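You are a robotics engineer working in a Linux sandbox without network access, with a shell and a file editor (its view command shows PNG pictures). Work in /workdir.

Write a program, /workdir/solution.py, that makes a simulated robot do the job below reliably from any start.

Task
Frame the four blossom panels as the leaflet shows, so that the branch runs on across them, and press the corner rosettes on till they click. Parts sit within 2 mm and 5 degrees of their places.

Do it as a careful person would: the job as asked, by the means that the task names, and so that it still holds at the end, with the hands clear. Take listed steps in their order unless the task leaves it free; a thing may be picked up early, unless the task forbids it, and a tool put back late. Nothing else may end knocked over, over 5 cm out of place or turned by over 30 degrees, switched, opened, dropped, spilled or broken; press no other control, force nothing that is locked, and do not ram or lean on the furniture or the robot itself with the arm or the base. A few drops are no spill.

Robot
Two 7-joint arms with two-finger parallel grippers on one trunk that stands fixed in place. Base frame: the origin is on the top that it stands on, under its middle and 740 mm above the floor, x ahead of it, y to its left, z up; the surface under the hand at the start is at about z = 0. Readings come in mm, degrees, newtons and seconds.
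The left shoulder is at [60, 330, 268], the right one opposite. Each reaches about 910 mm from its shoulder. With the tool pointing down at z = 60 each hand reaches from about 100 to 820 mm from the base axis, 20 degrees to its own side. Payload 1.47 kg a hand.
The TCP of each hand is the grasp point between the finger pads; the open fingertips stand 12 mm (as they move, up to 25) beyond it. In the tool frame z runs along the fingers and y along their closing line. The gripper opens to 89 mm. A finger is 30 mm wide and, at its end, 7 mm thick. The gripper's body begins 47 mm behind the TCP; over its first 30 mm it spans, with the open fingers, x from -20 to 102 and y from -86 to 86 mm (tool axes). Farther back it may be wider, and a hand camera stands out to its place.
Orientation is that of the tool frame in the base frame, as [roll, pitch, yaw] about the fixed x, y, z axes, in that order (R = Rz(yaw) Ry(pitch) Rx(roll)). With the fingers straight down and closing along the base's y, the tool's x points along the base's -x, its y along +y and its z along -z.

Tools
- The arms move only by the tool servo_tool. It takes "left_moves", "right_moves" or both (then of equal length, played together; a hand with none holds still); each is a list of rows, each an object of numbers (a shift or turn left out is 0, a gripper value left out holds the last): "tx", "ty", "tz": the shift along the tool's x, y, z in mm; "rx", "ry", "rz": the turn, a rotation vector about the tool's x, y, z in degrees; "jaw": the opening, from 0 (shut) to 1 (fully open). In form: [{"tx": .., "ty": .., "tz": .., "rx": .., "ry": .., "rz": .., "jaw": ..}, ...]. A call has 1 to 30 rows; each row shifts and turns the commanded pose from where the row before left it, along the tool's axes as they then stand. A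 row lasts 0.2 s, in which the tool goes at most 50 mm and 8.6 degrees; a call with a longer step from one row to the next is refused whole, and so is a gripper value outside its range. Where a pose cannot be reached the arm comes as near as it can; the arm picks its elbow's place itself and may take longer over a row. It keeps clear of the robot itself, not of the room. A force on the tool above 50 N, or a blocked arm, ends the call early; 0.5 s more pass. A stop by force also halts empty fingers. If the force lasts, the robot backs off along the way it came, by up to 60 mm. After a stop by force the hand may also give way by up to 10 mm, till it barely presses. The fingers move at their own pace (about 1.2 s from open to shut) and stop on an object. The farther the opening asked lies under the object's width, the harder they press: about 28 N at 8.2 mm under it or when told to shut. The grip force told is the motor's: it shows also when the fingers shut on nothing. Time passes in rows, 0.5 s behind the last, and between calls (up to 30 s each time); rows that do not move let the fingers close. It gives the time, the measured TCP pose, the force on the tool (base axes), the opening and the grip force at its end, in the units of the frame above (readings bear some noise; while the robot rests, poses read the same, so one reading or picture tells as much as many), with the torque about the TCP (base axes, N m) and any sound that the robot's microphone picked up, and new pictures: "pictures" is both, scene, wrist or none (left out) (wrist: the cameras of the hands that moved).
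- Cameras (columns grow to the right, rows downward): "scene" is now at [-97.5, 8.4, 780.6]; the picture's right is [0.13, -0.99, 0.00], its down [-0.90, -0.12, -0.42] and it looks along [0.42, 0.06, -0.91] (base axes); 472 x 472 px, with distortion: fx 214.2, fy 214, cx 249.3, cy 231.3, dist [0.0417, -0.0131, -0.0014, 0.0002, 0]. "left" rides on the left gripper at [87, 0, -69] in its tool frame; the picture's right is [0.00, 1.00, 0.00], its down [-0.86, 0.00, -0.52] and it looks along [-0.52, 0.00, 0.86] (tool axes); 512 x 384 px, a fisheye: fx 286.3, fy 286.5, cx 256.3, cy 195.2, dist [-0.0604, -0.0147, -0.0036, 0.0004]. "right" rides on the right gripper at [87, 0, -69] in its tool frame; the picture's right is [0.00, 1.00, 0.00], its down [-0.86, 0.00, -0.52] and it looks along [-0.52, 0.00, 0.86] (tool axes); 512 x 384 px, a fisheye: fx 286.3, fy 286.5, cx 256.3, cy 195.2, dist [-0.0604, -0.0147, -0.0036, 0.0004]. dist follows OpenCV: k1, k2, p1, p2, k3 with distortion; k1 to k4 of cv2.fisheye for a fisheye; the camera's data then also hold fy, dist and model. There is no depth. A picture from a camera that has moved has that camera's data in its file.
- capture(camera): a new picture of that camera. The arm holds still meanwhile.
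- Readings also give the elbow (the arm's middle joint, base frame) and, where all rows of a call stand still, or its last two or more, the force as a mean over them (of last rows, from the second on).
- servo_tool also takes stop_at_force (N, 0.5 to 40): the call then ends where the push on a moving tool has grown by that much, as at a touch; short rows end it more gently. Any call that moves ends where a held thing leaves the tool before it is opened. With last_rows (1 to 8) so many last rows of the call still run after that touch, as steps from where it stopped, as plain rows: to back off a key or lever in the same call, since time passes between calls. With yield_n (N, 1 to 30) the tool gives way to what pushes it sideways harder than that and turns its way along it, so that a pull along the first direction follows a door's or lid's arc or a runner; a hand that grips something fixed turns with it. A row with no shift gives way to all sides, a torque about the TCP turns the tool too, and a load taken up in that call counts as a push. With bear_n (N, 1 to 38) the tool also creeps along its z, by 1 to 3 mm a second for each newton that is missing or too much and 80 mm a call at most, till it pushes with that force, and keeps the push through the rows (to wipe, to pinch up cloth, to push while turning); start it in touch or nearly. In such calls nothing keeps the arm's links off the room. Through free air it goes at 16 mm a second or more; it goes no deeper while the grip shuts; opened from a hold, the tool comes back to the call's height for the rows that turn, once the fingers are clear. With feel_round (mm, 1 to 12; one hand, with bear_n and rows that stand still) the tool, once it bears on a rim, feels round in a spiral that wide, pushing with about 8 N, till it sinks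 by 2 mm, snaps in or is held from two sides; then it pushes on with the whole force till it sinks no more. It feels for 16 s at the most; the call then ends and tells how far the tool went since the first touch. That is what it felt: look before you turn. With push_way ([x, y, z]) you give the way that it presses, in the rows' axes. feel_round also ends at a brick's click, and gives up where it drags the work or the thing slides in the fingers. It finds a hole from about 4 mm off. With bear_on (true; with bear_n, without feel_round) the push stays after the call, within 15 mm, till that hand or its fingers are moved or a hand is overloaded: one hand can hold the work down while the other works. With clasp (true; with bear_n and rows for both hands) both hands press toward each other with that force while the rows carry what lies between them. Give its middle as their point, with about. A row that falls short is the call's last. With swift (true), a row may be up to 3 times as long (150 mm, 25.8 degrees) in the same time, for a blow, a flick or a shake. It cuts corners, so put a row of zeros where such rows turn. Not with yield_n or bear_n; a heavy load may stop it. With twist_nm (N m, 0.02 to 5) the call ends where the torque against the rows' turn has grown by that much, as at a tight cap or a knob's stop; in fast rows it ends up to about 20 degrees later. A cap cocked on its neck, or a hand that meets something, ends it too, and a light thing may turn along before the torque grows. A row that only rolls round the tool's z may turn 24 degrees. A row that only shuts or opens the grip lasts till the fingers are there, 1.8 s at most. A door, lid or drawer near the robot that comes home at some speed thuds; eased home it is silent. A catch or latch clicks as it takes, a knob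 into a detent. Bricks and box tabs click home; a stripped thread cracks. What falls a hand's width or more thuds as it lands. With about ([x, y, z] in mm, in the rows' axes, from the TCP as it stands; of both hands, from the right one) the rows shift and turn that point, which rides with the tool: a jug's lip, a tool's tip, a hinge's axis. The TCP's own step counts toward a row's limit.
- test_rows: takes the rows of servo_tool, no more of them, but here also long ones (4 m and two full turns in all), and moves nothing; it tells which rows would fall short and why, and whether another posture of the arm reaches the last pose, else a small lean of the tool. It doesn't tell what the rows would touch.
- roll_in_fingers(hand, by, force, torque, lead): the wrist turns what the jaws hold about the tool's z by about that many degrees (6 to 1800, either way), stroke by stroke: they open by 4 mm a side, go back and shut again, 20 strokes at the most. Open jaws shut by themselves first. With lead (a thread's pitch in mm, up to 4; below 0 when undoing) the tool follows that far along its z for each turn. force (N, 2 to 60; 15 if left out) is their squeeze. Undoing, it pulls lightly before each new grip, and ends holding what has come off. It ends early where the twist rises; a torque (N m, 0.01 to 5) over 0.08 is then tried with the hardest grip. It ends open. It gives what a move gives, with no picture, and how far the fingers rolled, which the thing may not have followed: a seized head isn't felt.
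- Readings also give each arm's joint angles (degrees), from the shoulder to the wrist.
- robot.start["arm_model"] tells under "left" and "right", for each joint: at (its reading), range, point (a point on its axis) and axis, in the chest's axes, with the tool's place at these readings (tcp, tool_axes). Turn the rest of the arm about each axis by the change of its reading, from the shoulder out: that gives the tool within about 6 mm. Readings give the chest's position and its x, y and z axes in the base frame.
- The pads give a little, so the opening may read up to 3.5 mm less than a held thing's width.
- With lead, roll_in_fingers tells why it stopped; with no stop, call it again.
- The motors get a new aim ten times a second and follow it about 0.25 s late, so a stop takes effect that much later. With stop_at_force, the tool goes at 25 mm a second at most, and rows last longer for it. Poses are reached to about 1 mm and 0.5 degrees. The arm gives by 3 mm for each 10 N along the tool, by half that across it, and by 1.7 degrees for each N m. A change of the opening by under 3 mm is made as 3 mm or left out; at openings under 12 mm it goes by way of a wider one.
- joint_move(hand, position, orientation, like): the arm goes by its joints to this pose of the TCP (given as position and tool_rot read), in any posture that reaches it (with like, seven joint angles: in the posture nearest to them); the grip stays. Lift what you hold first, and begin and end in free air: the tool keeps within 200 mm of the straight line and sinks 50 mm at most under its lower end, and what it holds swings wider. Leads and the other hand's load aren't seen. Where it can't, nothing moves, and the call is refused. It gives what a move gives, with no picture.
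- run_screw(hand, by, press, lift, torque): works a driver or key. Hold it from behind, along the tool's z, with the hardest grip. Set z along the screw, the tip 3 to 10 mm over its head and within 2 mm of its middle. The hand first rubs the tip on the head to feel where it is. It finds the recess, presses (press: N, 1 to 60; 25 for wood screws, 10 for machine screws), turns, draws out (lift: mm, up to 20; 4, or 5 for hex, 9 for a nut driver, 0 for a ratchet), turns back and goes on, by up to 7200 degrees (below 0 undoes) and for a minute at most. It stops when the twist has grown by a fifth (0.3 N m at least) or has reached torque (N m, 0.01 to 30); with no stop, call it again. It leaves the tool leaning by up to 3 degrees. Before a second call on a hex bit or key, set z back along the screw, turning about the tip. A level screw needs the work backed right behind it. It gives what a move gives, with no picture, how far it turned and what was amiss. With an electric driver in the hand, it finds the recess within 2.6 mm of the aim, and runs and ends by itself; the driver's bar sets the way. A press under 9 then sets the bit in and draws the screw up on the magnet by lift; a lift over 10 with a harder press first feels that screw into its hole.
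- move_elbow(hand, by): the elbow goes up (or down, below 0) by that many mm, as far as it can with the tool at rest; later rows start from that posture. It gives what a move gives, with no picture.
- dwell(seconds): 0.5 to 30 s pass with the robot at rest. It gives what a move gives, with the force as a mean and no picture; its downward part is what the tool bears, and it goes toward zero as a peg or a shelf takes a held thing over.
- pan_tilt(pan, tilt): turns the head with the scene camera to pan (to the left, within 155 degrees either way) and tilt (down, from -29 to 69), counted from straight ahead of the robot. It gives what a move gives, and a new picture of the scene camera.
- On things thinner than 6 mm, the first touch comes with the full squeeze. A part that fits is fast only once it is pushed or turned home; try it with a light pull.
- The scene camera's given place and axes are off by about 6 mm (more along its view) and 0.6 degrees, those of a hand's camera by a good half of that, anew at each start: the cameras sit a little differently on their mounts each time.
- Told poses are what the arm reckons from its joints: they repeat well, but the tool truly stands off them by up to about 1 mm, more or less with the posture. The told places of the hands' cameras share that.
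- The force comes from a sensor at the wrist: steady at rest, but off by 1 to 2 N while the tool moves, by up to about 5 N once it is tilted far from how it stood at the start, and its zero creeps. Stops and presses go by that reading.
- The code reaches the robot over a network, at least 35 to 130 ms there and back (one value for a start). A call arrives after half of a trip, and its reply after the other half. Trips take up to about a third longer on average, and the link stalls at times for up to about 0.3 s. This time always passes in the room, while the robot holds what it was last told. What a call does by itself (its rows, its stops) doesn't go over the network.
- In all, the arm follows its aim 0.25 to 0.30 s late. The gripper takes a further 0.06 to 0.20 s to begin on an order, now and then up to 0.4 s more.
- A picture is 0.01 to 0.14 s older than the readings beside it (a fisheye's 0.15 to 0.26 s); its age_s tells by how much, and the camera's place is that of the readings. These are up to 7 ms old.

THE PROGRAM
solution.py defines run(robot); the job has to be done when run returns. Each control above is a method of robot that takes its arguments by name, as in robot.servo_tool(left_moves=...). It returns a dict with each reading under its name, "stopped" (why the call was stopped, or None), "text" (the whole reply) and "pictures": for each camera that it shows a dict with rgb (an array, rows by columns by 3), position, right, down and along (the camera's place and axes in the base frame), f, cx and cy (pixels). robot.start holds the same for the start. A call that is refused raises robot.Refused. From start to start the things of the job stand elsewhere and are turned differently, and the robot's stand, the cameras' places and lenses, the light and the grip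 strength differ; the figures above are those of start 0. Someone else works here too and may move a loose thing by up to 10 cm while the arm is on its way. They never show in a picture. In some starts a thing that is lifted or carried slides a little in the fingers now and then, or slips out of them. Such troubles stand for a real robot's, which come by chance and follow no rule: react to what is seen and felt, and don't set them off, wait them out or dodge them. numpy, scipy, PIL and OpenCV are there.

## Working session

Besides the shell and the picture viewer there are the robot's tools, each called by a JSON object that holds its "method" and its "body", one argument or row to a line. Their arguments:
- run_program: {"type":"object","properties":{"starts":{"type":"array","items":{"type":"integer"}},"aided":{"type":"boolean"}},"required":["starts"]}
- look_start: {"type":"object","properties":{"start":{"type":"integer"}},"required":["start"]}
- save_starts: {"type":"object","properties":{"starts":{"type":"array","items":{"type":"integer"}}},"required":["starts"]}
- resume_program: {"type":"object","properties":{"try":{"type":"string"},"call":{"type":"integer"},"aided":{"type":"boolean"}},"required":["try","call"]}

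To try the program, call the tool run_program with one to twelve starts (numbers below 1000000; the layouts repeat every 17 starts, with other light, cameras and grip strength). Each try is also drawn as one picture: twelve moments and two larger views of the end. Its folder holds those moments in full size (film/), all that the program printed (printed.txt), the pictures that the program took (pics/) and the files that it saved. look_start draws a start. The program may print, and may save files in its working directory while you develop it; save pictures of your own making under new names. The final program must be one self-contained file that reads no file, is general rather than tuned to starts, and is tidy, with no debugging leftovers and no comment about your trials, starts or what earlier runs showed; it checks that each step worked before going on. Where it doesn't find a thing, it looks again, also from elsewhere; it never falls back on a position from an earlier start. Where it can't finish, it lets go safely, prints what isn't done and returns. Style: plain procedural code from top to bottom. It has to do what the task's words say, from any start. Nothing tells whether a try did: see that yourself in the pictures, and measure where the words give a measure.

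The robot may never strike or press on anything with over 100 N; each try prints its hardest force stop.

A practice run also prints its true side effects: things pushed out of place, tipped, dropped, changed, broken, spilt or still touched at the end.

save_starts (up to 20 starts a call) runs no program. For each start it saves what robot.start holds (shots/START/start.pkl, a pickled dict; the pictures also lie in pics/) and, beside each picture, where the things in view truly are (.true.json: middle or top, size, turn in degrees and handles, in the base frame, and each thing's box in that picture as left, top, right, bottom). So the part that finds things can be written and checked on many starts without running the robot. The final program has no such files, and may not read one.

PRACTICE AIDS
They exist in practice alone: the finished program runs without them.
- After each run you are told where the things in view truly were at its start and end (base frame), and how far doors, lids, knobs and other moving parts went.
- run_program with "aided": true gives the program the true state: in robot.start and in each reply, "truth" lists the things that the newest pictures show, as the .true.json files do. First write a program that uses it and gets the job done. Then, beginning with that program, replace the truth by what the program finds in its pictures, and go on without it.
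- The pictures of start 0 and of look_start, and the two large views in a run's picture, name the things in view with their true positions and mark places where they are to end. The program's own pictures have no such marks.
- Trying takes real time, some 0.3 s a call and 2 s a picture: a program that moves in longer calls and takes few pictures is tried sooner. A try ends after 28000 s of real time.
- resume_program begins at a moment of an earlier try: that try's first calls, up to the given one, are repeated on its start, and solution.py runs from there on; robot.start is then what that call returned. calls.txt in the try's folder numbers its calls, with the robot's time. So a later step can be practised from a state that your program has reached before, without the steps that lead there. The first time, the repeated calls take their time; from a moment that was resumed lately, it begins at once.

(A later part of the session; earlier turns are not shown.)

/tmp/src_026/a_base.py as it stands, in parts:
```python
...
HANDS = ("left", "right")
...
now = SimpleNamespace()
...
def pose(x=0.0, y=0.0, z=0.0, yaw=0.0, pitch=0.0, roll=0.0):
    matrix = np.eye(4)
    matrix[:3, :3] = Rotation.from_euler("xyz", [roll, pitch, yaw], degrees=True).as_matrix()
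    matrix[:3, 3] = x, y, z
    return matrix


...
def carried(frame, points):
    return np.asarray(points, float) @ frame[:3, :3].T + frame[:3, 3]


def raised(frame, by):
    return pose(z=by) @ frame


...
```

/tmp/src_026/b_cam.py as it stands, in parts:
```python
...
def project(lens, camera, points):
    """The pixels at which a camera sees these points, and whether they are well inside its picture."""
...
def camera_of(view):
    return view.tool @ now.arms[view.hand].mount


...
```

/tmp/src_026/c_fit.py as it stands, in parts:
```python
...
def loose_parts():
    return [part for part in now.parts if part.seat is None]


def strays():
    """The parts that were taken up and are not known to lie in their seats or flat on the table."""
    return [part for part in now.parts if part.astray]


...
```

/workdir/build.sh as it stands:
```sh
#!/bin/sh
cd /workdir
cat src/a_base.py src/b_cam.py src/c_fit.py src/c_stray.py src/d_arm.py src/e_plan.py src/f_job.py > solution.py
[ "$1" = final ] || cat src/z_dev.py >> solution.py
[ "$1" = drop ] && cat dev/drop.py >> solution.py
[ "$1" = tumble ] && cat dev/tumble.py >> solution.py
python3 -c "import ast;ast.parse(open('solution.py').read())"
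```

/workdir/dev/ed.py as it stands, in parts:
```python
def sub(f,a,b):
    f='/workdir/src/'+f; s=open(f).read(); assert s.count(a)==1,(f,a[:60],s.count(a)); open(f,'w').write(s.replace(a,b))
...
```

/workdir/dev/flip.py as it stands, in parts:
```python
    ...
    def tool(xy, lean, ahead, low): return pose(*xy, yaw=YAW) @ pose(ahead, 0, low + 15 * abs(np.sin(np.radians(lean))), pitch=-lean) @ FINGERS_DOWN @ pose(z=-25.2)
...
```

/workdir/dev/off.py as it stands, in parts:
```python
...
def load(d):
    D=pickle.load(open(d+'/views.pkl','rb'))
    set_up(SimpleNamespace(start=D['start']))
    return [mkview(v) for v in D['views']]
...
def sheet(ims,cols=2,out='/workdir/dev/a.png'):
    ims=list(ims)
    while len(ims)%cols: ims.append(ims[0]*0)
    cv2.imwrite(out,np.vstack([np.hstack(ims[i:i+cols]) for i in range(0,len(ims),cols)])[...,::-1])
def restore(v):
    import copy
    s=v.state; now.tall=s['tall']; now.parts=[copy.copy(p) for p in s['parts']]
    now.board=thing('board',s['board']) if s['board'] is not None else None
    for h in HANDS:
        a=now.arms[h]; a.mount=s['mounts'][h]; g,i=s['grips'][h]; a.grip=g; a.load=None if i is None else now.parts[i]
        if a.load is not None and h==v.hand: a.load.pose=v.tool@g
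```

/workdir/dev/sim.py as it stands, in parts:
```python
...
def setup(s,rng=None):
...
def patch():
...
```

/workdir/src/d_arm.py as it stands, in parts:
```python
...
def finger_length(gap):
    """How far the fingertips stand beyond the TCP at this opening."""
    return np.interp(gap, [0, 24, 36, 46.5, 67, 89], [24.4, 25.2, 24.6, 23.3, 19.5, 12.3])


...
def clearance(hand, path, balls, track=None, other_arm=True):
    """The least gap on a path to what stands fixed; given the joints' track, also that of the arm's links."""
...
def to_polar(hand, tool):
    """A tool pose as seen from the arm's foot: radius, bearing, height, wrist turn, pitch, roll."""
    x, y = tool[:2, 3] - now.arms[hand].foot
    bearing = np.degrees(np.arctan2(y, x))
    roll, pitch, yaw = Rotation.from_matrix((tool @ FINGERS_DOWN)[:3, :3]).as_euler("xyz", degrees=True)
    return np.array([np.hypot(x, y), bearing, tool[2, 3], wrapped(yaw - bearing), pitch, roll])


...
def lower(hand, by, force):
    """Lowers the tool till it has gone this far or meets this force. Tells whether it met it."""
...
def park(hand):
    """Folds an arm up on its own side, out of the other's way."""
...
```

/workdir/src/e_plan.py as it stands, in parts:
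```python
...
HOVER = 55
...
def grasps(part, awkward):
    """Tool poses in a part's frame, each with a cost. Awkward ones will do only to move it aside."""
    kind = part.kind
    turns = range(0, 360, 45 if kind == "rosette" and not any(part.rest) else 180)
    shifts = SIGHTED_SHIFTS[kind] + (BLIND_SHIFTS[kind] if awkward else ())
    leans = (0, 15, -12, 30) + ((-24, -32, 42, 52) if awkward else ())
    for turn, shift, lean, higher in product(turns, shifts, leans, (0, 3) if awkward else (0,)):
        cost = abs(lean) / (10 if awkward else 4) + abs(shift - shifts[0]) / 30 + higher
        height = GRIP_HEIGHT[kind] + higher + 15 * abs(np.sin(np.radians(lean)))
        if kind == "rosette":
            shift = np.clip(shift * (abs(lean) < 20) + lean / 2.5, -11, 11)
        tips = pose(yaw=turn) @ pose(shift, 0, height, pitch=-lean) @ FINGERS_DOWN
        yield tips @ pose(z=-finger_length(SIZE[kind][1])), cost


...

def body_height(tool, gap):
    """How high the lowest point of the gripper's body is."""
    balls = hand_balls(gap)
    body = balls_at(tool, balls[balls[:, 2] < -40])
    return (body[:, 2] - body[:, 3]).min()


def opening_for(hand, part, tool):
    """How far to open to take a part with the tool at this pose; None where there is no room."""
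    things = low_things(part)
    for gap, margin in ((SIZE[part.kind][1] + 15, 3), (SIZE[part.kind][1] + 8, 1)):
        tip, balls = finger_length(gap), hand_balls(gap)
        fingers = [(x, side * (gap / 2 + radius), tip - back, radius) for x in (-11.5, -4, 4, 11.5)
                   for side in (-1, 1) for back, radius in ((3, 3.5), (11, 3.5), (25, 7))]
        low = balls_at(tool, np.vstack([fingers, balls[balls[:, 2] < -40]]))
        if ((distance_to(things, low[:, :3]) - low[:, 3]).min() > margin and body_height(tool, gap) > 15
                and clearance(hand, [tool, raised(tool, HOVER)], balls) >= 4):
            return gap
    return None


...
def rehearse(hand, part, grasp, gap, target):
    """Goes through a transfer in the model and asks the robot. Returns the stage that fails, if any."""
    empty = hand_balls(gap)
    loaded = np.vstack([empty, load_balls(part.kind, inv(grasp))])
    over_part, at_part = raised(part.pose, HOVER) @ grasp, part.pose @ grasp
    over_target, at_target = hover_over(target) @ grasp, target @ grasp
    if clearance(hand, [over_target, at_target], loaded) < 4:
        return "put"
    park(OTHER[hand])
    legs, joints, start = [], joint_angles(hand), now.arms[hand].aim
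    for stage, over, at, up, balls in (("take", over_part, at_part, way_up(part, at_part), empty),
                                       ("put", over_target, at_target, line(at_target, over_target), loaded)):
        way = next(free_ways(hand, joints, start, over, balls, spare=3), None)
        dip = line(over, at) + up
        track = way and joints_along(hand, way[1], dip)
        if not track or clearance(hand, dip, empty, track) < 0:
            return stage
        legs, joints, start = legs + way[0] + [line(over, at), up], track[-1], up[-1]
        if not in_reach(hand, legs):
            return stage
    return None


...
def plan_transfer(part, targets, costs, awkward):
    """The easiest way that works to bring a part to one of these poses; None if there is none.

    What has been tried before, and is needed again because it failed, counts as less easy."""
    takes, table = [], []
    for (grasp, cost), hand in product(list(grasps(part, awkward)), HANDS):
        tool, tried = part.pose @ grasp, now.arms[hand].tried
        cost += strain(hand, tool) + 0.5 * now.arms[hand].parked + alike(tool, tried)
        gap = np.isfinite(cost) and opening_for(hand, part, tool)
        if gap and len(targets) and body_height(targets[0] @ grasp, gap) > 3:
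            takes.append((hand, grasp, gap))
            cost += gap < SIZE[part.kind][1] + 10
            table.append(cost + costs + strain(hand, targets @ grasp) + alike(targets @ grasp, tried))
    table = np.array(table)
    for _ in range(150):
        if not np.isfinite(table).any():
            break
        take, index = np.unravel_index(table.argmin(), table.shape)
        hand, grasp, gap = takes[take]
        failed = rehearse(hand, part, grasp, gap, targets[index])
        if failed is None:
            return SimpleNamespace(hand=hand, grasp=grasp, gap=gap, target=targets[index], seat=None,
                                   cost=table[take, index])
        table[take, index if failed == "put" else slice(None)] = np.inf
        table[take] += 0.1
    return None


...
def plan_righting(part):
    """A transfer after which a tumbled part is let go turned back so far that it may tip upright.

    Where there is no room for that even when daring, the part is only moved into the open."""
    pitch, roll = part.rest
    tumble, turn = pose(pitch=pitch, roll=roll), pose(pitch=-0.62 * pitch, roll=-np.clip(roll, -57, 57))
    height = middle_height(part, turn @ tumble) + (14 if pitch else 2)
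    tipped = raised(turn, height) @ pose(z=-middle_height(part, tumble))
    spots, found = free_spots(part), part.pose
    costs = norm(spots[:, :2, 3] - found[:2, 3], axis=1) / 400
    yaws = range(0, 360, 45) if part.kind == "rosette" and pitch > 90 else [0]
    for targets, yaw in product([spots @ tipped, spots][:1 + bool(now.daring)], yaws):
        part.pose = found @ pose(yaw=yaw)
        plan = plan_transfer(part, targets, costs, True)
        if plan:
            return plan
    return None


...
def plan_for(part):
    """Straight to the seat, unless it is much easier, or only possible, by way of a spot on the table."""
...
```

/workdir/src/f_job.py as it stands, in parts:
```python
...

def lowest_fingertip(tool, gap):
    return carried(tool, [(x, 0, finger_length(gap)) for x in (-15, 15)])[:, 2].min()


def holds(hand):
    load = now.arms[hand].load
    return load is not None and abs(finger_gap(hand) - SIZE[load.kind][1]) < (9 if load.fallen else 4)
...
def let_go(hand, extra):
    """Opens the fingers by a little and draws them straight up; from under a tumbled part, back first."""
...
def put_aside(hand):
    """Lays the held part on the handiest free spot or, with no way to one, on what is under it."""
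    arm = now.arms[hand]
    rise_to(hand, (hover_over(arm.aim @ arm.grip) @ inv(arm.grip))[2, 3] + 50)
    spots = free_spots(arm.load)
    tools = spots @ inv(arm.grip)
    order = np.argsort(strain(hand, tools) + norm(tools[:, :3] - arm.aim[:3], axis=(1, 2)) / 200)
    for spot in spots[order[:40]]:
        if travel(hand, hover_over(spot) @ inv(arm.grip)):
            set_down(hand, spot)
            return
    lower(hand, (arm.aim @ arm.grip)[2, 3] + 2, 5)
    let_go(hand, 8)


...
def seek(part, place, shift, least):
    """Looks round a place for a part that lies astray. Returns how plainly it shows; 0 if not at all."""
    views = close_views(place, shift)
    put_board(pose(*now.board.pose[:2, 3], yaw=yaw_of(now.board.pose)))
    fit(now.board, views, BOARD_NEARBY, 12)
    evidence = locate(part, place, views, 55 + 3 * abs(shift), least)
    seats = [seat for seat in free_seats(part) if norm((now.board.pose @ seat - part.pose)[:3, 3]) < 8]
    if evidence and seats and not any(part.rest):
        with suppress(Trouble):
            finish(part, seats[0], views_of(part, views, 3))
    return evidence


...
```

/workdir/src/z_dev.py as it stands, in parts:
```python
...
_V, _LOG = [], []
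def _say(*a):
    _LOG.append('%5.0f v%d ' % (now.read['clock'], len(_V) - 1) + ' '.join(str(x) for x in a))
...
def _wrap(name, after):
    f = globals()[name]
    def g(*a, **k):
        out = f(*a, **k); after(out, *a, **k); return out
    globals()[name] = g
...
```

```bash
cd /workdir && export PYTHONPATH=dev:$PYTHONPATH && cp -r src /tmp/src_029 && python3 - <<'E'
from ed import *
sub('e_plan.py','''((-24, -32, 42, 52) if awkward else ())
''','''((-24, -32, 42, 52) if awkward else ()) + (67,) * (part.rest[0] > 90)
''')
sub('e_plan.py','''            shift = np.clip(shift * (abs(lean) < 20) + lean / 2.5, -11, 11)
''','''            corner = min(1 + 15 * np.cos(np.radians(lean)), 11)
            shift = np.clip(shift * (abs(lean) < 20) + lean / 2.5, -corner, corner)
''')
sub('e_plan.py','''def body_height(tool, gap):
''','''def lowest_fingertip(tool, gap):
    return carried(tool, [(x, 0, finger_length(gap)) for x in (-15, 15)])[:, 2].min()


def body_height(tool, gap):
''')
sub('f_job.py','''def lowest_fingertip(tool, gap):
    return carried(tool, [(x, 0, finger_length(gap)) for x in (-15, 15)])[:, 2].min()


''','')
sub('e_plan.py','''        if gap and len(targets) and body_height(targets[0] @ grasp, gap) > 3:
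''','''        if gap and body_height(targets[0] @ grasp, gap) > 8 and lowest_fingertip(targets[0] @ grasp, gap) > -3:
''')
sub('e_plan.py','''    takes, table = [], []
    for (grasp, cost), hand in product(list(grasps(part, awkward)), HANDS):
''','''    if not len(targets):
        return None
    takes, table = [], []
    for (grasp, cost), hand in product(list(grasps(part, awkward)), HANDS):
''')
sub('e_plan.py','''(14 if pitch else 2)''','''(6 if pitch else 2)''')
sub('e_plan.py','''                and clearance(hand, [tool, raised(tool, HOVER)], balls) >= 4):
''','''                and clearance(hand, [tool, raised(tool, HOVER)], balls) >= room_for(tool)):
''')
sub('e_plan.py','''    if clearance(hand, [over_target, at_target], loaded) < 4:
''','''    if clearance(hand, [over_target, at_target], loaded) < room_for(at_target):
''')
sub('e_plan.py','''def opening_for(hand, part, tool):
''','''def room_for(tool):
    """The gap to keep round the hand: more where it leans far, as the forearm then comes down beside it."""
    return 4 if tool[2, 2] < -0.7 else 45


def opening_for(hand, part, tool):
''')
sub('e_plan.py','''    for targets, yaw in product([spots @ tipped, spots][:1 + bool(now.daring)], yaws):
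        part.pose = found @ pose(yaw=yaw)
        plan = plan_transfer(part, targets, costs, True)
        if plan:
            return plan
    return None
''','''    for targets in [spots @ tipped, spots][:1 + bool(now.daring)]:
        plans = []
        for yaw in yaws:
            part.pose = found @ pose(yaw=yaw)
            plans.append((plan_transfer(part, targets, costs, True), part.pose))
        if any(plan for plan, _ in plans):
            plan, part.pose = min(plans, key=lambda pair: pair[0].cost if pair[0] else np.inf)
            return plan
    return None
''')
sub('f_job.py','''    lower(hand, (arm.aim @ arm.grip)[2, 3] + 2, 5)
    let_go(hand, 8)
''','''    with suppress(Trouble):
        lower(hand, (arm.aim @ arm.grip)[2, 3] + 2, 5)
    let_go(hand, 8)
''')
E
cat > dev/tumble.py <<'E'
_adv, _left = advance, {'n': 3, 'stage': 0}
MOST_TROUBLES = 12
def advance(kind):
    if not strays():
        if not _left['n']:
            raise SystemError('enough')
        _left['n'] -= 1; _left['stage'] = 1
        rs = sorted((p for p in loose_parts() if p.kind == 'rosette'), key=lambda p: norm(p.pose[:2, 3] - (400, -200)))
        part = rs[_left['n'] % len(rs)]
        part.rest, part.fallen, part.astray = (160, 0), True, True
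        _say('=== TUMBLE')
    elif _left['stage'] == 1:
        _left['stage'] = 2
        part = strays()[0]
        if part.rest == (90, 0):
            part.pose = part.pose @ pose(yaw=180); _say('=== WRONG WAY')
    _adv(kind)
_wrap('locate', lambda *a: _say('  truth tilts', [(t['centre'], t['tilt']) for v in _V[::-1][:3] for t in v['read'].get('truth', []) if t['tilt'] > 5][:1]))
E
./build.sh final; cat > /tmp/m.py <<'E'
from off import *
V=load('runs/029_start150'); v=V[124]; restore(v)
import sim
E
sed -n 1,60p dev/sim.py
```

```text
"""kinematic stand-in for planner tests: no vision, no contact"""
from off import *
import copy
def jit(s): return pickle.load(open(f'/workdir/shots/{s%17}/start.pkl','rb'))
class Fake:
    Refused=RuntimeError
    def __init__(s,st): s.start=st; s.q={h:np.array(st[h+'_joint angles'],float) for h in HANDS}; s.gap={h:89. for h in HANDS}; s.t=0; s.aim={}; s.bad=0
    def reply(s):
        r=dict(stopped=None,text='',clock=s.t,heard='snap'); r['chest position']=s.start['chest position']
        for h in HANDS:
            T=s.aim.get(h,now.arms[h].aim); r[h+'_position']=T[:3,3].copy(); r[h+'_tool_rot']=Rotation.from_matrix(T[:3,:3]).as_euler('xyz',degrees=True)
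            r[h+'_joint angles']=s.q[h]; r[h+'_finger_gap']=s.gap[h]; r[h+'_ft_force']=[0,0,0]
        return r
    def servo_tool(s,**k):
        h=[h for h in HANDS if h+'_moves' in k][0]; T=s.aim.get(h,now.arms[h].aim)
        for r in k[h+'_moves']:
            T=T@from_step(np.array([r.get(n,0.) for n in ('tx','ty','tz','rx','ry','rz')])); s.t+=.2
            tr=joints_along(h,s.q[h],[T])
            if tr is None: s.bad+=1; LOG.append(("bad",h,s.q[h].round(),0,to_polar(h,T).round(),[0],"bad")) if s.bad==1 else 0
            else: s.q[h]=tr[0]
            if now.arms[h].load is not None and now.arms[h].grip is not None: s.top=max(getattr(s,'top',0),(T@now.arms[h].grip)[2,3]); s.high=getattr(s,'high',0)+((T@now.arms[h].grip)[2,3]>75)
            if 'jaw' in r: s.gap[h]=r['jaw']*89 if r['jaw']>0 or not s.closing else s.closing
        s.aim[h]=T; s.t+=.5
        return s.reply()
    def test_rows(s,**k): return dict(text='ok')
    def joint_move(s,hand,position,orientation,like):
        s.q[hand]=np.array(like); return s.reply()
    def move_elbow(s,hand,by):
        T=s.aim.get(hand,now.arms[hand].aim); q=s.q[hand]
        for i in range(120):
            tool,pts,ax=arm_at(hand,q); J=np.c_[np.cross(ax,tool[:3,3]-pts)/300,ax]; n=np.linalg.svd(J.T)[2][-1]
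            rise=np.cross(ax[:3],pts[3]-pts[:3])[:,2]@n[:3]
            if abs(rise)<3: break
            tr=joints_along(hand,q+n*np.clip(rise/4,-3,3),[T])
            if tr is None: break
            q=tr[0]
        s.q[hand]=q
        return s.reply()
def setup(s,rng=None):
    st=jit(s); R=Fake(st); R.closing=0; set_up(R)
    things=[]
    for t in truth(s):
        n,c,yaw=true_pose(t)
        kind='panel' if n in BLOSSOMS else n
        things.append(thing(kind,pose(c[0],c[1],0,yaw),n))
    now.board=[t for t in things if t.kind=='board'][0]
    if now.board.pose[:3,1]@now.table[:3,1]<0: now.board.pose=now.board.pose@pose(yaw=180)
    now.leaflet=leaflet_solid([t for t in things if t.kind=='leaflet'][0].pose); now.tall=np.vstack([now.tall,now.leaflet])
    now.parts=[t for t in things if t.kind in COUNT]
    return R
LOG=[]
def patch():
    S.look=lambda h: SimpleNamespace(hand=h,tool=tool_pose(h),gap=finger_gap(h))
    S.fit=lambda *a,**k: 1.0
    S.fit_loose=lambda *a,**k: 1.0; S.visible_edges=lambda *a:(np.ones(30),)
    S.name_panel=lambda *a: 1.0
    S.find_board=S.find_parts=S.calibrate=lambda *a: None
    tk=S.take
    def take(part,plan):
        now.robot.closing=SIZE[part.kind][1]
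```

```bash
cd /workdir && export PYTHONPATH=dev:$PYTHONPATH && sed -n 60,100p dev/sim.py; cat > dev/rt.py <<'E'
from sim import *
rng=np.random.default_rng(int(sys.argv[1]))
for s in map(int,sys.argv[2:]):
    R=setup(s); patch()
    for h in HANDS: park(h)
    now.parts=[p for p in now.parts if p.kind=='rosette']
    for k in range(2):
        p=now.parts[k]; keep=p.pose
        p.pose=p.pose@pose(*rng.normal(0,25,2)); p.rest=(160,0); p.astray=p.fallen=True
        for now.daring in (0,7):
            t=time.process_time(); plan=plan_for(p)
            print(s,now.daring,p.pose[:2,3].round(),'%.0fs'%(time.process_time()-t),plan and (round(plan.cost,1),plan.hand,to_polar(plan.hand,p.pose@plan.grasp).round(),to_polar(plan.hand,plan.target@plan.grasp).round()),flush=True)
            if plan: break
        p.pose=keep; p.rest=(0,0); p.astray=False
E
(timeout 500 python3 dev/rt.py 1 0 2 4 14 > /tmp/a.txt 2>&1 & timeout 500 python3 dev/rt.py 2 6 11 13 16 > /tmp/b.txt 2>&1; wait); cat /tmp/a.txt /tmp/b.txt
```

```text
        now.robot.closing=SIZE[part.kind][1]
        a,b=to_polar(plan.hand,part.pose@plan.grasp),to_polar(plan.hand,plan.target@plan.grasp)
        LOG.append((part.name,part.pose[:2,3].round(),plan.hand,plan.gap,a[:5].round(),b[:5].round(),'relay' if plan.target[2,3]<5 else ''))
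        if len(LOG)>30: raise KeyError('loop')
        r=tk(part,plan); now.robot.closing=0
        if not r: LOG[-1]=LOG[-1][:-1]+(LOG[-1][-1]+" REDO "+str(joint_angles(plan.hand).round()),)
        return r
    S.take=take
    pr=S.press; S.press=lambda p,f:(p[2],pr(p,f)[1])
    S.off_seat=lambda *a:(0,0)
if __name__=='__main__':
    patch()
    for s in map(int,sys.argv[1:]):
        R=setup(s); LOG.clear(); t=time.time(); msg=''
        try:
            for h in HANDS: rise_to(h,330)
            nv=len(survey(0)),len(close_views(now.board.pose,0))
            for kind,count in COUNT.items():
                while len(seated(kind))<count: advance(kind)
        except (Trouble,KeyError) as e: msg='FAIL %r'%e
        print(s,nv,'cpu %.0f sim %.0f bad %d'%(time.time()-t,R.t,R.bad),'top %.0f high rows %d'%(R.top,R.high),msg)
        for l in LOG[:8 if 'loop' in msg else 30] + (LOG[-2:] if 'loop' in msg else []):
            if l[-1] or abs(l[4][4])>5 or max(l[4][0],l[5][0])>640: print('    ',*l)
0 0 [ 259. -295.] 2s (np.float64(14.1), 'right', array([203.,  15.,  26., -96., -67.,  -0.]), array([316.,   4.,  32.,  86.,  32.,  -0.]))
0 0 [  53. -204.] 1s None
0 7 [  53. -204.] 30s (np.float64(5.1), 'right', array([128.,  93.,  31.,  10.,  32.,  -0.]), array([318.,  -7.,  31., -53.,  32.,  -0.]))
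2 0 [ 201. -232.] 12s (np.float64(14.1), 'right', array([176.,  29.,  26., 106., -67.,  -0.]), array([242.,  38.,  32.,  52.,  32.,  -0.]))
2 0 [ 367. -263.] 2s (np.float64(13.5), 'right', array([306.,  10.,  26.,  61., -67.,  -0.]), array([306.,  15.,  32.,  75.,  32.,  -0.]))
4 0 [ 358. -211.] 2s (np.float64(13.8), 'right', array([321.,  25.,  26., -90., -67.,  -0.]), array([395.,   1.,  32.,  89.,  32.,  -0.]))
4 0 [ 350. -461.] 10s (np.float64(13.6), 'right', array([319., -27.,  26.,  95., -67.,  -0.]), array([339., -16.,  32., 106.,  32.,  -0.]))
14 0 [ 302. -310.] 11s (np.float64(14.0), 'right', array([236.,   8.,  26., -65., -67.,  -0.]), array([236.,  13.,  32.,  32.,  32.,  -0.]))
14 0 [  40. -144.] 1s None
14 7 [  40. -144.] 2s (np.float64(14.2), 'left', array([476., -90.,  26., -97., -67.,  -0.]), array([475., -74.,  32., 119.,  32.,  -0.]))
6 0 [185. 127.] 3s (np.float64(13.6), 'right', array([466.,  73.,  26.,  60., -67.,  -0.]), array([433.,  69.,  32.,  21.,  32.,  -0.]))
6 0 [ 311. -330.] 10s (np.float64(13.7), 'right', array([250.,  -4.,  26.,  87., -67.,  -0.]), array([308.,  17.,  32.,  73.,  32.,  -0.]))
11 0 [ 377. -439.] 11s (np.float64(13.6), 'right', array([337., -22.,  26.,  97., -67.,  -0.]), array([360., -18.,  32., 108.,  32.,  -0.]))
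11 0 [ 300. -416.] 1s (np.float64(13.9), 'right', array([251., -23.,  26.,  75., -67.,  -0.]), array([307.,  -1.,  32.,  91.,  32.,  -0.]))
13 0 [ 245. -380.] 16s (np.float64(14.2), 'right', array([191., -20.,  26.,  89., -67.,  -0.]), array([285.,  11.,  32.,  79.,  32.,  -0.]))
13 0 [ 536. -348.] 2s (np.float64(13.6), 'right', array([465.,  -4.,  26.,  49., -67.,  -0.]), array([420.,   3.,  32.,  87.,  32.,  -0.]))
16 0 [ 390. -492.] 9s (np.float64(13.8), 'right', array([369., -29.,  26.,  95., -67.,  -0.]), array([400.,   1.,  32.,  89.,  32.,  -0.]))
16 0 [ 381. -275.] 2s (np.float64(13.4), 'right', array([318.,   7.,  26.,  60., -67.,  -0.]), array([338.,  13.,  32.,  77.,  32.,  -0.]))
```

```bash
cd /workdir && ./build.sh tumble
```

```text
(no output)
```

{"method": "run_program", "body": {
  "starts": [160,161,162],
  "aided": true
}}

```text
start 160: the program ran to its end; ended at 1280 s after 1432 calls; force stops 0; side effects: none; picture: runs/030_start160/film.png
truly, at the start (base frame, mm): frame back board middle [236.0, -114.0, 20.0], turned 153.0 degrees; white blossom panel middle [668.0, -325.0, 9.0], turned 80.0 degrees; pink blossom panel middle [253.0, -321.0, 9.0], turned -80.0 degrees; red blossom panel middle [458.0, -376.0, 9.0], turned 76.0 degrees; blue blossom panel middle [190.0, -489.0, 9.0], turned 166.0 degrees; long gilt moulding middle [389.0, 90.0, 10.0], turned -8.0 degrees; short gilt moulding middle [357.0, 235.0, 10.0], turned -2.0 degrees; long gilt moulding middle [388.0, 160.0, 10.0], turned 4.0 degrees; short gilt moulding middle [274.0, 385.0, 10.0], turned -134.0 degrees; corner rosette middle [446.0, -286.0, 8.0], turned 33.0 degrees; corner rosette middle [294.0, -480.0, 8.0], turned 82.0 degrees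; corner rosette middle [271.0, -403.0, 8.0], turned -9.0 degrees; corner rosette middle [263.0, -543.0, 8.0], turned -142.0 degrees; leaflet middle [659.0, 16.0, 133.0], turned -90.0 degrees
truly, at the end (base frame, mm): frame back board middle [236.0, -114.0, 20.0], turned 153.0 degrees; white blossom panel middle [668.0, -325.0, 9.0], turned 80.0 degrees; pink blossom panel middle [253.0, -321.0, 9.0], turned -80.0 degrees; red blossom panel middle [458.0, -374.0, 9.0], turned 76.0 degrees; blue blossom panel middle [190.0, -489.0, 9.0], turned 166.0 degrees; long gilt moulding middle [389.0, 90.0, 10.0], turned -8.0 degrees; short gilt moulding middle [357.0, 235.0, 10.0], turned -2.0 degrees; long gilt moulding middle [388.0, 160.0, 10.0], turned 4.0 degrees; short gilt moulding middle [274.0, 385.0, 10.0], turned -134.0 degrees; corner rosette middle [466.0, -244.0, 8.0], turned -154.0 degrees; corner rosette middle [294.0, -480.0, 8.0], turned 82.0 degrees; corner rosette middle [466.0, -518.0, 8.0], turned 63.0 degrees; corner rosette middle [263.0, -543.0, 8.0], turned -142.0 degrees
Trouble: the fingers met something above the rosette
Traceback (most recent call last):
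  File "solution.py", line 1770, in run
    try: _run(robot)
         ~~~~^^^^^^^
  File "solution.py", line 1701, in run
    advance(missing[0])
    ~~~~~~~^^^^^^^^^^^^
  File "solution.py", line 1780, in advance
    raise SystemError('enough')
SystemError: enough

 1280 v90 END cpu 166 {'panel': 0, 'long': 0, 'short': 0, 'rosette': 0}

start 161: the program ran to its end; ended at 825 s after 523 calls; force stops 0; side effects: none; picture: runs/030_start161/film.png
truly, at the start (base frame, mm): frame back board middle [338.0, -43.0, 20.0], turned -88.0 degrees; white blossom panel middle [513.0, -287.0, 9.0], turned 85.0 degrees; pink blossom panel middle [109.0, -14.0, 9.0], turned 158.0 degrees; red blossom panel middle [499.0, -426.0, 9.0], turned -105.0 degrees; blue blossom panel middle [301.0, -265.0, 9.0], turned 102.0 degrees; long gilt moulding middle [286.0, 207.0, 10.0], turned -1.0 degrees; short gilt moulding middle [352.0, 317.0, 10.0], turned 1.0 degrees; long gilt moulding middle [310.0, 260.0, 10.0], turned 179.0 degrees; short gilt moulding middle [325.0, 455.0, 10.0], turned 136.0 degrees; corner rosette middle [392.0, -383.0, 8.0], turned -94.0 degrees; corner rosette middle [189.0, -214.0, 8.0], turned 127.0 degrees; corner rosette middle [485.0, -172.0, 8.0], turned 25.0 degrees; corner rosette middle [233.0, -416.0, 8.0], turned 162.0 degrees; leaflet middle [621.0, 118.0, 133.0], turned -90.0 degrees
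truly, at the end (base frame, mm): frame back board middle [338.0, -43.0, 20.0], turned -88.0 degrees; white blossom panel middle [513.0, -287.0, 9.0], turned 85.0 degrees; pink blossom panel middle [109.0, -14.0, 9.0], turned 158.0 degrees; red blossom panel middle [499.0, -426.0, 9.0], turned -105.0 degrees; blue blossom panel middle [301.0, -265.0, 9.0], turned 102.0 degrees; long gilt moulding middle [286.0, 207.0, 10.0], turned -1.0 degrees; short gilt moulding middle [352.0, 317.0, 10.0], turned 1.0 degrees; long gilt moulding middle [310.0, 260.0, 10.0], turned 179.0 degrees; short gilt moulding middle [325.0, 455.0, 10.0], turned 136.0 degrees; corner rosette middle [336.0, -367.0, 8.0], turned -62.0 degrees; corner rosette middle [510.0, 431.0, 8.0], turned -131.0 degrees; corner rosette middle [125.0, -480.0, 8.0], turned -125.0 degrees; corner rosette middle [233.0, -416.0, 8.0], turned 162.0 degrees
Traceback (most recent call last):
  File "solution.py", line 1770, in run
    try: _run(robot)
         ~~~~^^^^^^^
  File "solution.py", line 1701, in run
    advance(missing[0])
    ~~~~~~~^^^^^^^^^^^^
  File "solution.py", line 1780, in advance
    raise SystemError('enough')
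SystemError: enough

  825 v72 END cpu 101 {'panel': 0, 'long': 0, 'short': 0, 'rosette': 0}

start 162: the program ran to its end; ended at 962 s after 800 calls; force stops 0; side effects: none; picture: runs/030_start162/film.png
truly, at the start (base frame, mm): frame back board middle [336.0, 272.0, 20.0], turned 91.0 degrees; white blossom panel middle [551.0, -98.0, 9.0], turned -61.0 degrees; pink blossom panel middle [266.0, -17.0, 9.0], turned 64.0 degrees; red blossom panel middle [509.0, 30.0, 9.0], turned 85.0 degrees; blue blossom panel middle [372.0, -170.0, 9.0], turned -32.0 degrees; long gilt moulding middle [309.0, 457.0, 10.0], turned 2.0 degrees; short gilt moulding middle [306.0, 582.0, 10.0], turned 1.0 degrees; long gilt moulding middle [312.0, 515.0, 10.0], turned 1.0 degrees; short gilt moulding middle [274.0, 703.0, 10.0], turned -134.0 degrees; corner rosette middle [89.0, -96.0, 8.0], turned -76.0 degrees; corner rosette middle [239.0, -124.0, 8.0], turned 40.0 degrees; corner rosette middle [267.0, -181.0, 8.0], turned -14.0 degrees; corner rosette middle [141.0, -190.0, 8.0], turned -42.0 degrees; leaflet middle [612.0, 323.0, 133.0], turned -92.0 degrees
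truly, at the end (base frame, mm): frame back board middle [336.0, 272.0, 20.0], turned 91.0 degrees; white blossom panel middle [551.0, -98.0, 9.0], turned -61.0 degrees; pink blossom panel middle [266.0, -18.0, 9.0], turned 64.0 degrees; red blossom panel middle [509.0, 30.0, 9.0], turned 85.0 degrees; blue blossom panel middle [372.0, -170.0, 9.0], turned -32.0 degrees; long gilt moulding middle [309.0, 457.0, 10.0], turned 2.0 degrees; short gilt moulding middle [306.0, 582.0, 10.0], turned 1.0 degrees; long gilt moulding middle [312.0, 515.0, 10.0], turned 1.0 degrees; short gilt moulding middle [274.0, 703.0, 10.0], turned -134.0 degrees; corner rosette middle [89.0, -96.0, 8.0], turned -76.0 degrees; corner rosette middle [239.0, -124.0, 8.0], turned 40.0 degrees; corner rosette middle [506.0, 656.0, 8.0], turned 34.0 degrees; corner rosette middle [140.0, -190.0, 8.0], turned -41.0 degrees
Trouble: stopped in row 3 (left hand): the held thing left the tool; the commanded pose is now the measured one
Trouble: the fingers met something above the rosette
Traceback (most recent call last):
  File "solution.py", line 1770, in run
    try: _run(robot)
         ~~~~^^^^^^^
  File "solution.py", line 1701, in run
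    advance(missing[0])
    ~~~~~~~^^^^^^^^^^^^
  File "solution.py", line 1780, in advance
    raise SystemError('enough')
SystemError: enough

  962 v76 END cpu 144 {'panel': 0, 'long': 0, 'short': 0, 'rosette': 0}
```

```bash
cd /workdir; for s in 160 161 162; do echo == $s; grep -E "===|STRAY|LOCATE|truth tilts|TROUBLE|GOLD|END|Error" runs/030_start$s/log.txt | sed -E "s/'gap', 39, //; s/\.0,/,/g; s/\.0\]/]/g" | cut -c1-170; done
```

```text
== 160
  118 v15 === TUMBLE
  136 v15 STRAY PLAN rosette (14, 'right', 'grasp', [16, -0, 26], 'pick', [271, -36, 26, 67, -67, 0], 'put', [368, -23, 32, 114, 32, -0])
  194 v15 TROUBLE the fingers met something above the rosette
  230 v18 LOCATE rosette 0.64 (0, 0) [0.64, 0.84, 0.63, 0.43, 0.62] [294.2, -480, 1.1] [-0.9, -2.6, 58.8] 3
  230 v18   truth tilts []
  299 v28 === TUMBLE
  309 v28 STRAY PLAN rosette (14.1, 'right', 'grasp', [16, -0, 26], 'pick', [231, -22, 26, 127, -67, 0], 'put', [401, -21, 32, 112, 32, -0])
  400 v34 LOCATE rosette 0.31 (90, 0) [0.31, 0.9, 0.13, 0.29, 0.19] [434.1, -493, 0] [0, 0, 80.9] 6
  400 v34   truth tilts [([434, -491, 12], 87)]
  400 v34 === WRONG WAY
  424 v34 STRAY PLAN rosette (2.1, 'right', 'grasp', [0, 0, 27], 'pick', [408, -24, 27, -76, -0, -0], 'put', [403, -22, 26, -67, -56, -0])
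  505 v40 LOCATE rosette 0.52 (160, 0) [0.52, 0.97, 0.44, 0.41, 0.51] [437.6, -487.1, 0] [0, 0, 38] 6
  505 v40   truth tilts [([437, -486, 8], 159)]
  528 v40 STRAY PLAN rosette (13.3, 'right', 'grasp', [16, -0, 26], 'pick', [401, -25, 26, 63, -67, -0], 'put', [415, -25, 32, 116, 32, -0])
  664 v46 LOCATE rosette 0.28 (90, 0) [0.28, 0.92, 0.13, 0.26, 0.17] [438.7, -526.2, 0] [0, 0, 80.6] 6
  664 v46   truth tilts [([438, -529, 12], 87)]
  688 v46 STRAY PLAN rosette (3.2, 'right', 'grasp', [1, 0, 31], 'pick', [426, -27, 31, 108, 24, -0], 'put', [417, -26, 29, -63, -32, 0])
  779 v52 LOCATE rosette 0.45 (160, 0) [0.45, 0.97, 0.38, 0.33, 0.43] [437.1, -514.5, 0] [0, 0, -158.1] 6
  779 v52   truth tilts [([436, -516, 8], 159)]
  803 v52 STRAY PLAN rosette (13.3, 'right', 'grasp', [16, -0, 26], 'pick', [409, -28, 26, 50, -67, -0], 'put', [447, -23, 32, 114, 32, -0])
  923 v58 LOCATE rosette 0.34 (0, 0) [0.34, 0.86, 0.33, 0.22, 0.31] [466.3, -518.6, 2.4] [0.2, -5.2, 92.3] 6
  923 v58   truth tilts []
  996 v68 === TUMBLE
 1009 v68 STRAY PLAN rosette (12.8, 'right', 'grasp', [16, -0, 26], 'pick', [385, 4, 26, 80, -67, 0], 'put', [418, 14, 32, 77, 32, -0])
 1102 v74 LOCATE rosette 0.57 (90, 0) [0.57, 0.91, 0.21, 0.55, 0.41] [465.1, -251.3, 0] [0, 0, -87.9] 6
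 1102 v74   truth tilts [([465, -248, 12], 90)]
 1102 v74 === WRONG WAY
 1127 v74 STRAY PLAN rosette (2.6, 'right', 'grasp', [0, 0, 30], 'pick', [413, 11, 30, 81, 12, -0], 'put', [416, 14, 28, -102, -44, -0])
 1212 v80 LOCATE rosette 0.67 (0, 0) [0.67, 0.86, 0.66, 0.42, 0.63] [466.2, -244.1, 1] [0.2, 2.3, -33.6] 6
 1212 v80   truth tilts []
    raise SystemError('enough')
SystemError: enough
 1280 v90 END cpu 166 {'panel': 0, 'long': 0, 'short': 0, 'rosette': 0}
== 161
  118 v15 === TUMBLE
  118 v15 STRAY PLAN rosette None
  118 v15 STRAY PLAN rosette (3.2, 'left', 'grasp', [-0, -0, 30], 'pick', [561, -77, 30, 65, 12, -0], 'put', [461, 13, 30, 77, 12, -0])
  220 v21 LOCATE rosette 0.53 (0, 0) [0.53, 0.86, 0.53, 0.3, 0.53] [510, 431.4, 0.7] [0, 1.1, -165.1] 6
  220 v21   truth tilts []
  282 v31 === TUMBLE
  293 v31 STRAY PLAN rosette (13.6, 'right', 'grasp', [16, -0, 26], 'pick', [331, -12, 26, 71, -67, 0], 'put', [276, -5, 32, 95, 32, -0])
  387 v37 LOCATE rosette 0.75 (160, 0) [0.75, 0.97, 0.64, 0.56, 0.74] [335, -360.9, 0] [0, 0, 161.4] 6
  387 v37   truth tilts [([336, -360, 8], 159)]
  411 v37 STRAY PLAN rosette (14.7, 'right', 'grasp', [16, -0, 26], 'pick', [274, -10, 26, 81, -67, -0], 'put', [276, -5, 32, 95, 32, -0])
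  501 v43 LOCATE rosette 0.53 (90, 0) [0.53, 0.92, 0.34, 0.51, 0.42] [331.6, -372.3, 0] [0, 0, -87.7] 6
  501 v43   truth tilts [([332, -374, 12], 90)]
  525 v43 STRAY PLAN rosette (2.7, 'right', 'grasp', [0, 0, 30], 'pick', [275, -9, 30, -79, 12, -0], 'put', [277, -6, 28, -84, -44, -0])
  609 v49 LOCATE rosette 0.62 (0, 0) [0.62, 0.89, 0.62, 0.39, 0.6] [336.3, -367.1, 1.5] [0.1, -0.2, 15.6] 6
  609 v49   truth tilts []
  677 v59 === TUMBLE
  690 v59 STRAY PLAN rosette None
  690 v59 STRAY PLAN rosette (4.5, 'right', 'grasp', [1, 0, 31], 'pick', [454, 21, 31, 67, 24, -0], 'put', [164, -67, 31, 7, 24, -0])
  765 v62 LOCATE rosette 0.79 (0, 0) [0.79, 0.92, 0.78, 0.55, 0.78] [125.6, -480.6, 1.7] [0.7, -5.9, -87] 3
  765 v62   truth tilts []
    raise SystemError('enough')
SystemError: enough
  825 v72 END cpu 101 {'panel': 0, 'long': 0, 'short': 0, 'rosette': 0}
== 162
  123 v14 === TUMBLE
  123 v14 STRAY PLAN rosette None
  123 v14 STRAY PLAN rosette (2.7, 'left', 'grasp', [8, 0, 30], 'pick', [530, -80, 30, 74, 12, -0], 'put', [218, -73, 30, 13, 12, -0])
  155 v14 TROUBLE stopped in row 3 (left hand): the held thing left the tool; the commanded pose is now the measured one
  220 v20 LOCATE rosette 0.72 (0, 0) [0.72, 0.88, 0.72, 0.55, 0.71] [139.6, -191, 0.8] [0.9, -1, 25.2] 6
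  220 v20   truth tilts []
  274 v28 === TUMBLE
  274 v28 STRAY PLAN rosette (14.6, 'left', 'grasp', [16, -0, 26], 'pick', [481, -67, 26, -68, -67, -0], 'put', [377, 87, 32, 32, 32, -0])
  306 v28 TROUBLE the fingers met something above the rosette
  351 v34 LOCATE rosette 0.73 (0, 0) [0.73, 0.88, 0.73, 0.49, 0.71] [239.8, -123.6, 1.4] [0.5, 3.1, 145.1] 6
  351 v34   truth tilts []
  407 v43 === TUMBLE
  407 v43 STRAY PLAN rosette (15.3, 'left', 'grasp', [16, -0, 26], 'pick', [547, -66, 25, -73, -67, 0], 'put', [554, 37, 32, 82, 32, -0])
  575 v49 LOCATE rosette 0.27 (90, 0) [0.27, 0.91, 0.11, 0.25, 0.15] [512, 649.5, 0] [0, 0, 117.9] 6
  575 v49   truth tilts [([511, 650, 12], 87)]
  575 v49 === WRONG WAY
  595 v49 STRAY PLAN rosette (15.1, 'left', 'grasp', [4, 0, 33], 'pick', [553, 35, 33, -97, -15, -0], 'put', [553, 37, 33, -98, -71, -0])
  683 v55 LOCATE rosette 0.43 (160, 0) [0.43, 0.97, 0.35, 0.34, 0.41] [503.2, 661.1, 0] [0, 0, -59] 6
  683 v55   truth tilts [([504, 659, 8], 159)]
  705 v55 STRAY PLAN rosette (15.7, 'left', 'grasp', [16, -0, 26], 'pick', [555, 38, 26, -97, -67, -0], 'put', [563, 37, 32, 52, 32, -0])
  802 v61 LOCATE rosette 0.27 (90, 0) [0.27, 0.91, 0.1, 0.25, 0.15] [509.1, 654, 0] [0, 0, -86.6] 6
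  802 v61   truth tilts [([509, 652, 12], 87)]
  824 v61 STRAY PLAN rosette (2.8, 'left', 'grasp', [0, 0, 30], 'pick', [554, 36, 30, -122, 12, -0], 'put', [553, 37, 28, -98, -44, -0])
  906 v67 LOCATE rosette 0.34 (0, 0) [0.34, 0.85, 0.34, 0.21, 0.33] [506.4, 655.6, 1.2] [0, -3.6, -20.6] 6
  906 v67   truth tilts []
    raise SystemError('enough')
SystemError: enough
  962 v76 END cpu 144 {'panel': 0, 'long': 0, 'short': 0, 'rosette': 0}
```

```bash
cd /workdir && export PYTHONPATH=dev:$PYTHONPATH && grep -h -E "lower" runs/030_start16*/log.txt | cut -c1-120 | head -40; ./build.sh final; cat > /tmp/m.py <<'E'
from off import *
ims=[]
for r,i in (('160',34),('160',46),('160',74),('161',43),('162',61)):
    V=load('runs/030_start'+r); restore(V[i])
    for v in V[i-5:i+1]:
        t=[t for u in V[i-5:i+1] for t in u.read['truth'] if t['tilt']>5][0]
        u=project(v.lens,camera_of(v),np.array(t['centre'],float))[0].round().astype(int)
        im=cv2.getRectSubPix(v.lens['rgb'],(60,60),(float(u[0]),float(u[1])))
        ims.append(cv2.resize(im,None,fx=3,fy=3,interpolation=cv2.INTER_CUBIC))
sheet(ims,cols=6)
E
python3 /tmp/m.py
```

```text
  194 v15   lower 40.0 True [279.4, -488.0, 36.2] F [-0.3, 0.0, 2.3] 
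  329 v28   lower 40.0 False [274.4, -417.1, 25.3] F [0.0, 0.3, -0.2] 
  342 v28   lower 27.0 False [434.5, -473.6, 30.7] F [-0.3, -0.2, -0.1] 
  441 v34   lower 40.0 False [433.9, -493.5, 27.2] F [-0.4, 0.1, -0.1] 
  453 v34   lower 27.0 False [434.4, -480.3, 26.7] F [-0.7, -0.1, 5.1] 
  596 v40   lower 40.0 False [425.1, -497.4, 24.3] F [-0.2, 0.4, -0.2] 
  609 v40   lower 27.0 False [435.1, -510.1, 29.4] F [-0.6, 0.1, 0.2] 
  712 v46   lower 40.0 False [438.4, -526.2, 30.0] F [-0.5, 0.2, 0.1] 
  727 v46   lower 27.0 True [435.6, -513.1, 29.5] F [-0.5, 0.4, 0.6] 
  856 v52   lower 40.0 False [421.8, -520.7, 25.3] F [-0.4, 0.4, -0.2] 
  869 v52   lower 27.0 False [470.2, -509.5, 29.7] F [-0.8, 0.3, 0.1] 
 1034 v68   lower 40.0 False [444.2, -301.9, 25.2] F [-0.7, 0.8, 0.2] 
 1047 v68   lower 27.0 False [464.4, -226.9, 29.4] F [-0.6, 0.4, 0.3] 
 1145 v74   lower 40.0 False [465.4, -250.9, 31.0] F [-0.5, 0.5, 0.1] 
 1160 v74   lower 27.0 False [465.4, -231.7, 28.6] F [-1.9, -0.3, 4.3] 
  147 v15   lower 40.0 False [188.4, -216.1, 31.2] F [-0.1, 0.1, -0.1] 
  162 v15   lower 27.0 False [510.7, 430.4, 31.3] F [-0.7, 0.3, 3.1] 
  317 v31   lower 40.0 False [384.0, -396.3, 25.0] F [-0.8, -1.0, -0.4] 
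  330 v31   lower 27.0 False [335.1, -356.3, 29.5] F [-0.2, -0.8, -0.2] 
  431 v37   lower 40.0 False [329.3, -376.1, 24.1] F [-0.5, -0.8, -0.7] 
  444 v37   lower 27.0 False [334.9, -357.1, 29.4] F [-0.1, -0.9, 0.9] 
  539 v43   lower 40.0 False [331.4, -373.3, 30.5] F [0.0, -1.0, -0.7] 
  553 v43   lower 27.0 False [335.1, -360.5, 28.7] F [0.0, -1.3, 2.8] 
  720 v59   lower 40.0 False [484.7, -171.3, 29.7] F [0.8, -1.0, -0.3] 
  734 v59   lower 27.0 True [125.2, -480.7, 29.6] F [0.4, -0.5, -0.3] 
  153 v14   lower 40.0 False [149.2, -192.5, 31.5] F [-0.1, -0.3, 0.1] 
  306 v28   lower 40.0 True [250.4, -112.6, 35.9] F [-0.4, 0.1, 0.5] 
  490 v43   lower 40.0 False [278.3, -171.8, 24.3] F [-0.1, -0.6, -0.6] 
  514 v43   lower 27.0 False [500.1, 666.9, 29.3] F [0.1, -0.8, 1.0] 
  617 v49   lower 40.0 False [514.0, 645.9, 33.6] F [0.0, -0.7, -0.2] 
  629 v49   lower 27.0 False [502.5, 662.5, 31.3] F [0.2, -0.8, -1.0] 
  728 v55   lower 40.0 False [494.9, 675.1, 24.0] F [0.5, -0.8, -1.1] 
  745 v55   lower 27.0 False [509.5, 669.1, 30.2] F [0.1, -0.5, -0.4] 
  840 v61   lower 40.0 False [509.1, 653.4, 30.2] F [-0.2, -0.6, -0.3] 
  852 v61   lower 27.0 False [502.2, 662.3, 28.6] F [-0.8, -1.6, 3.5] 
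```

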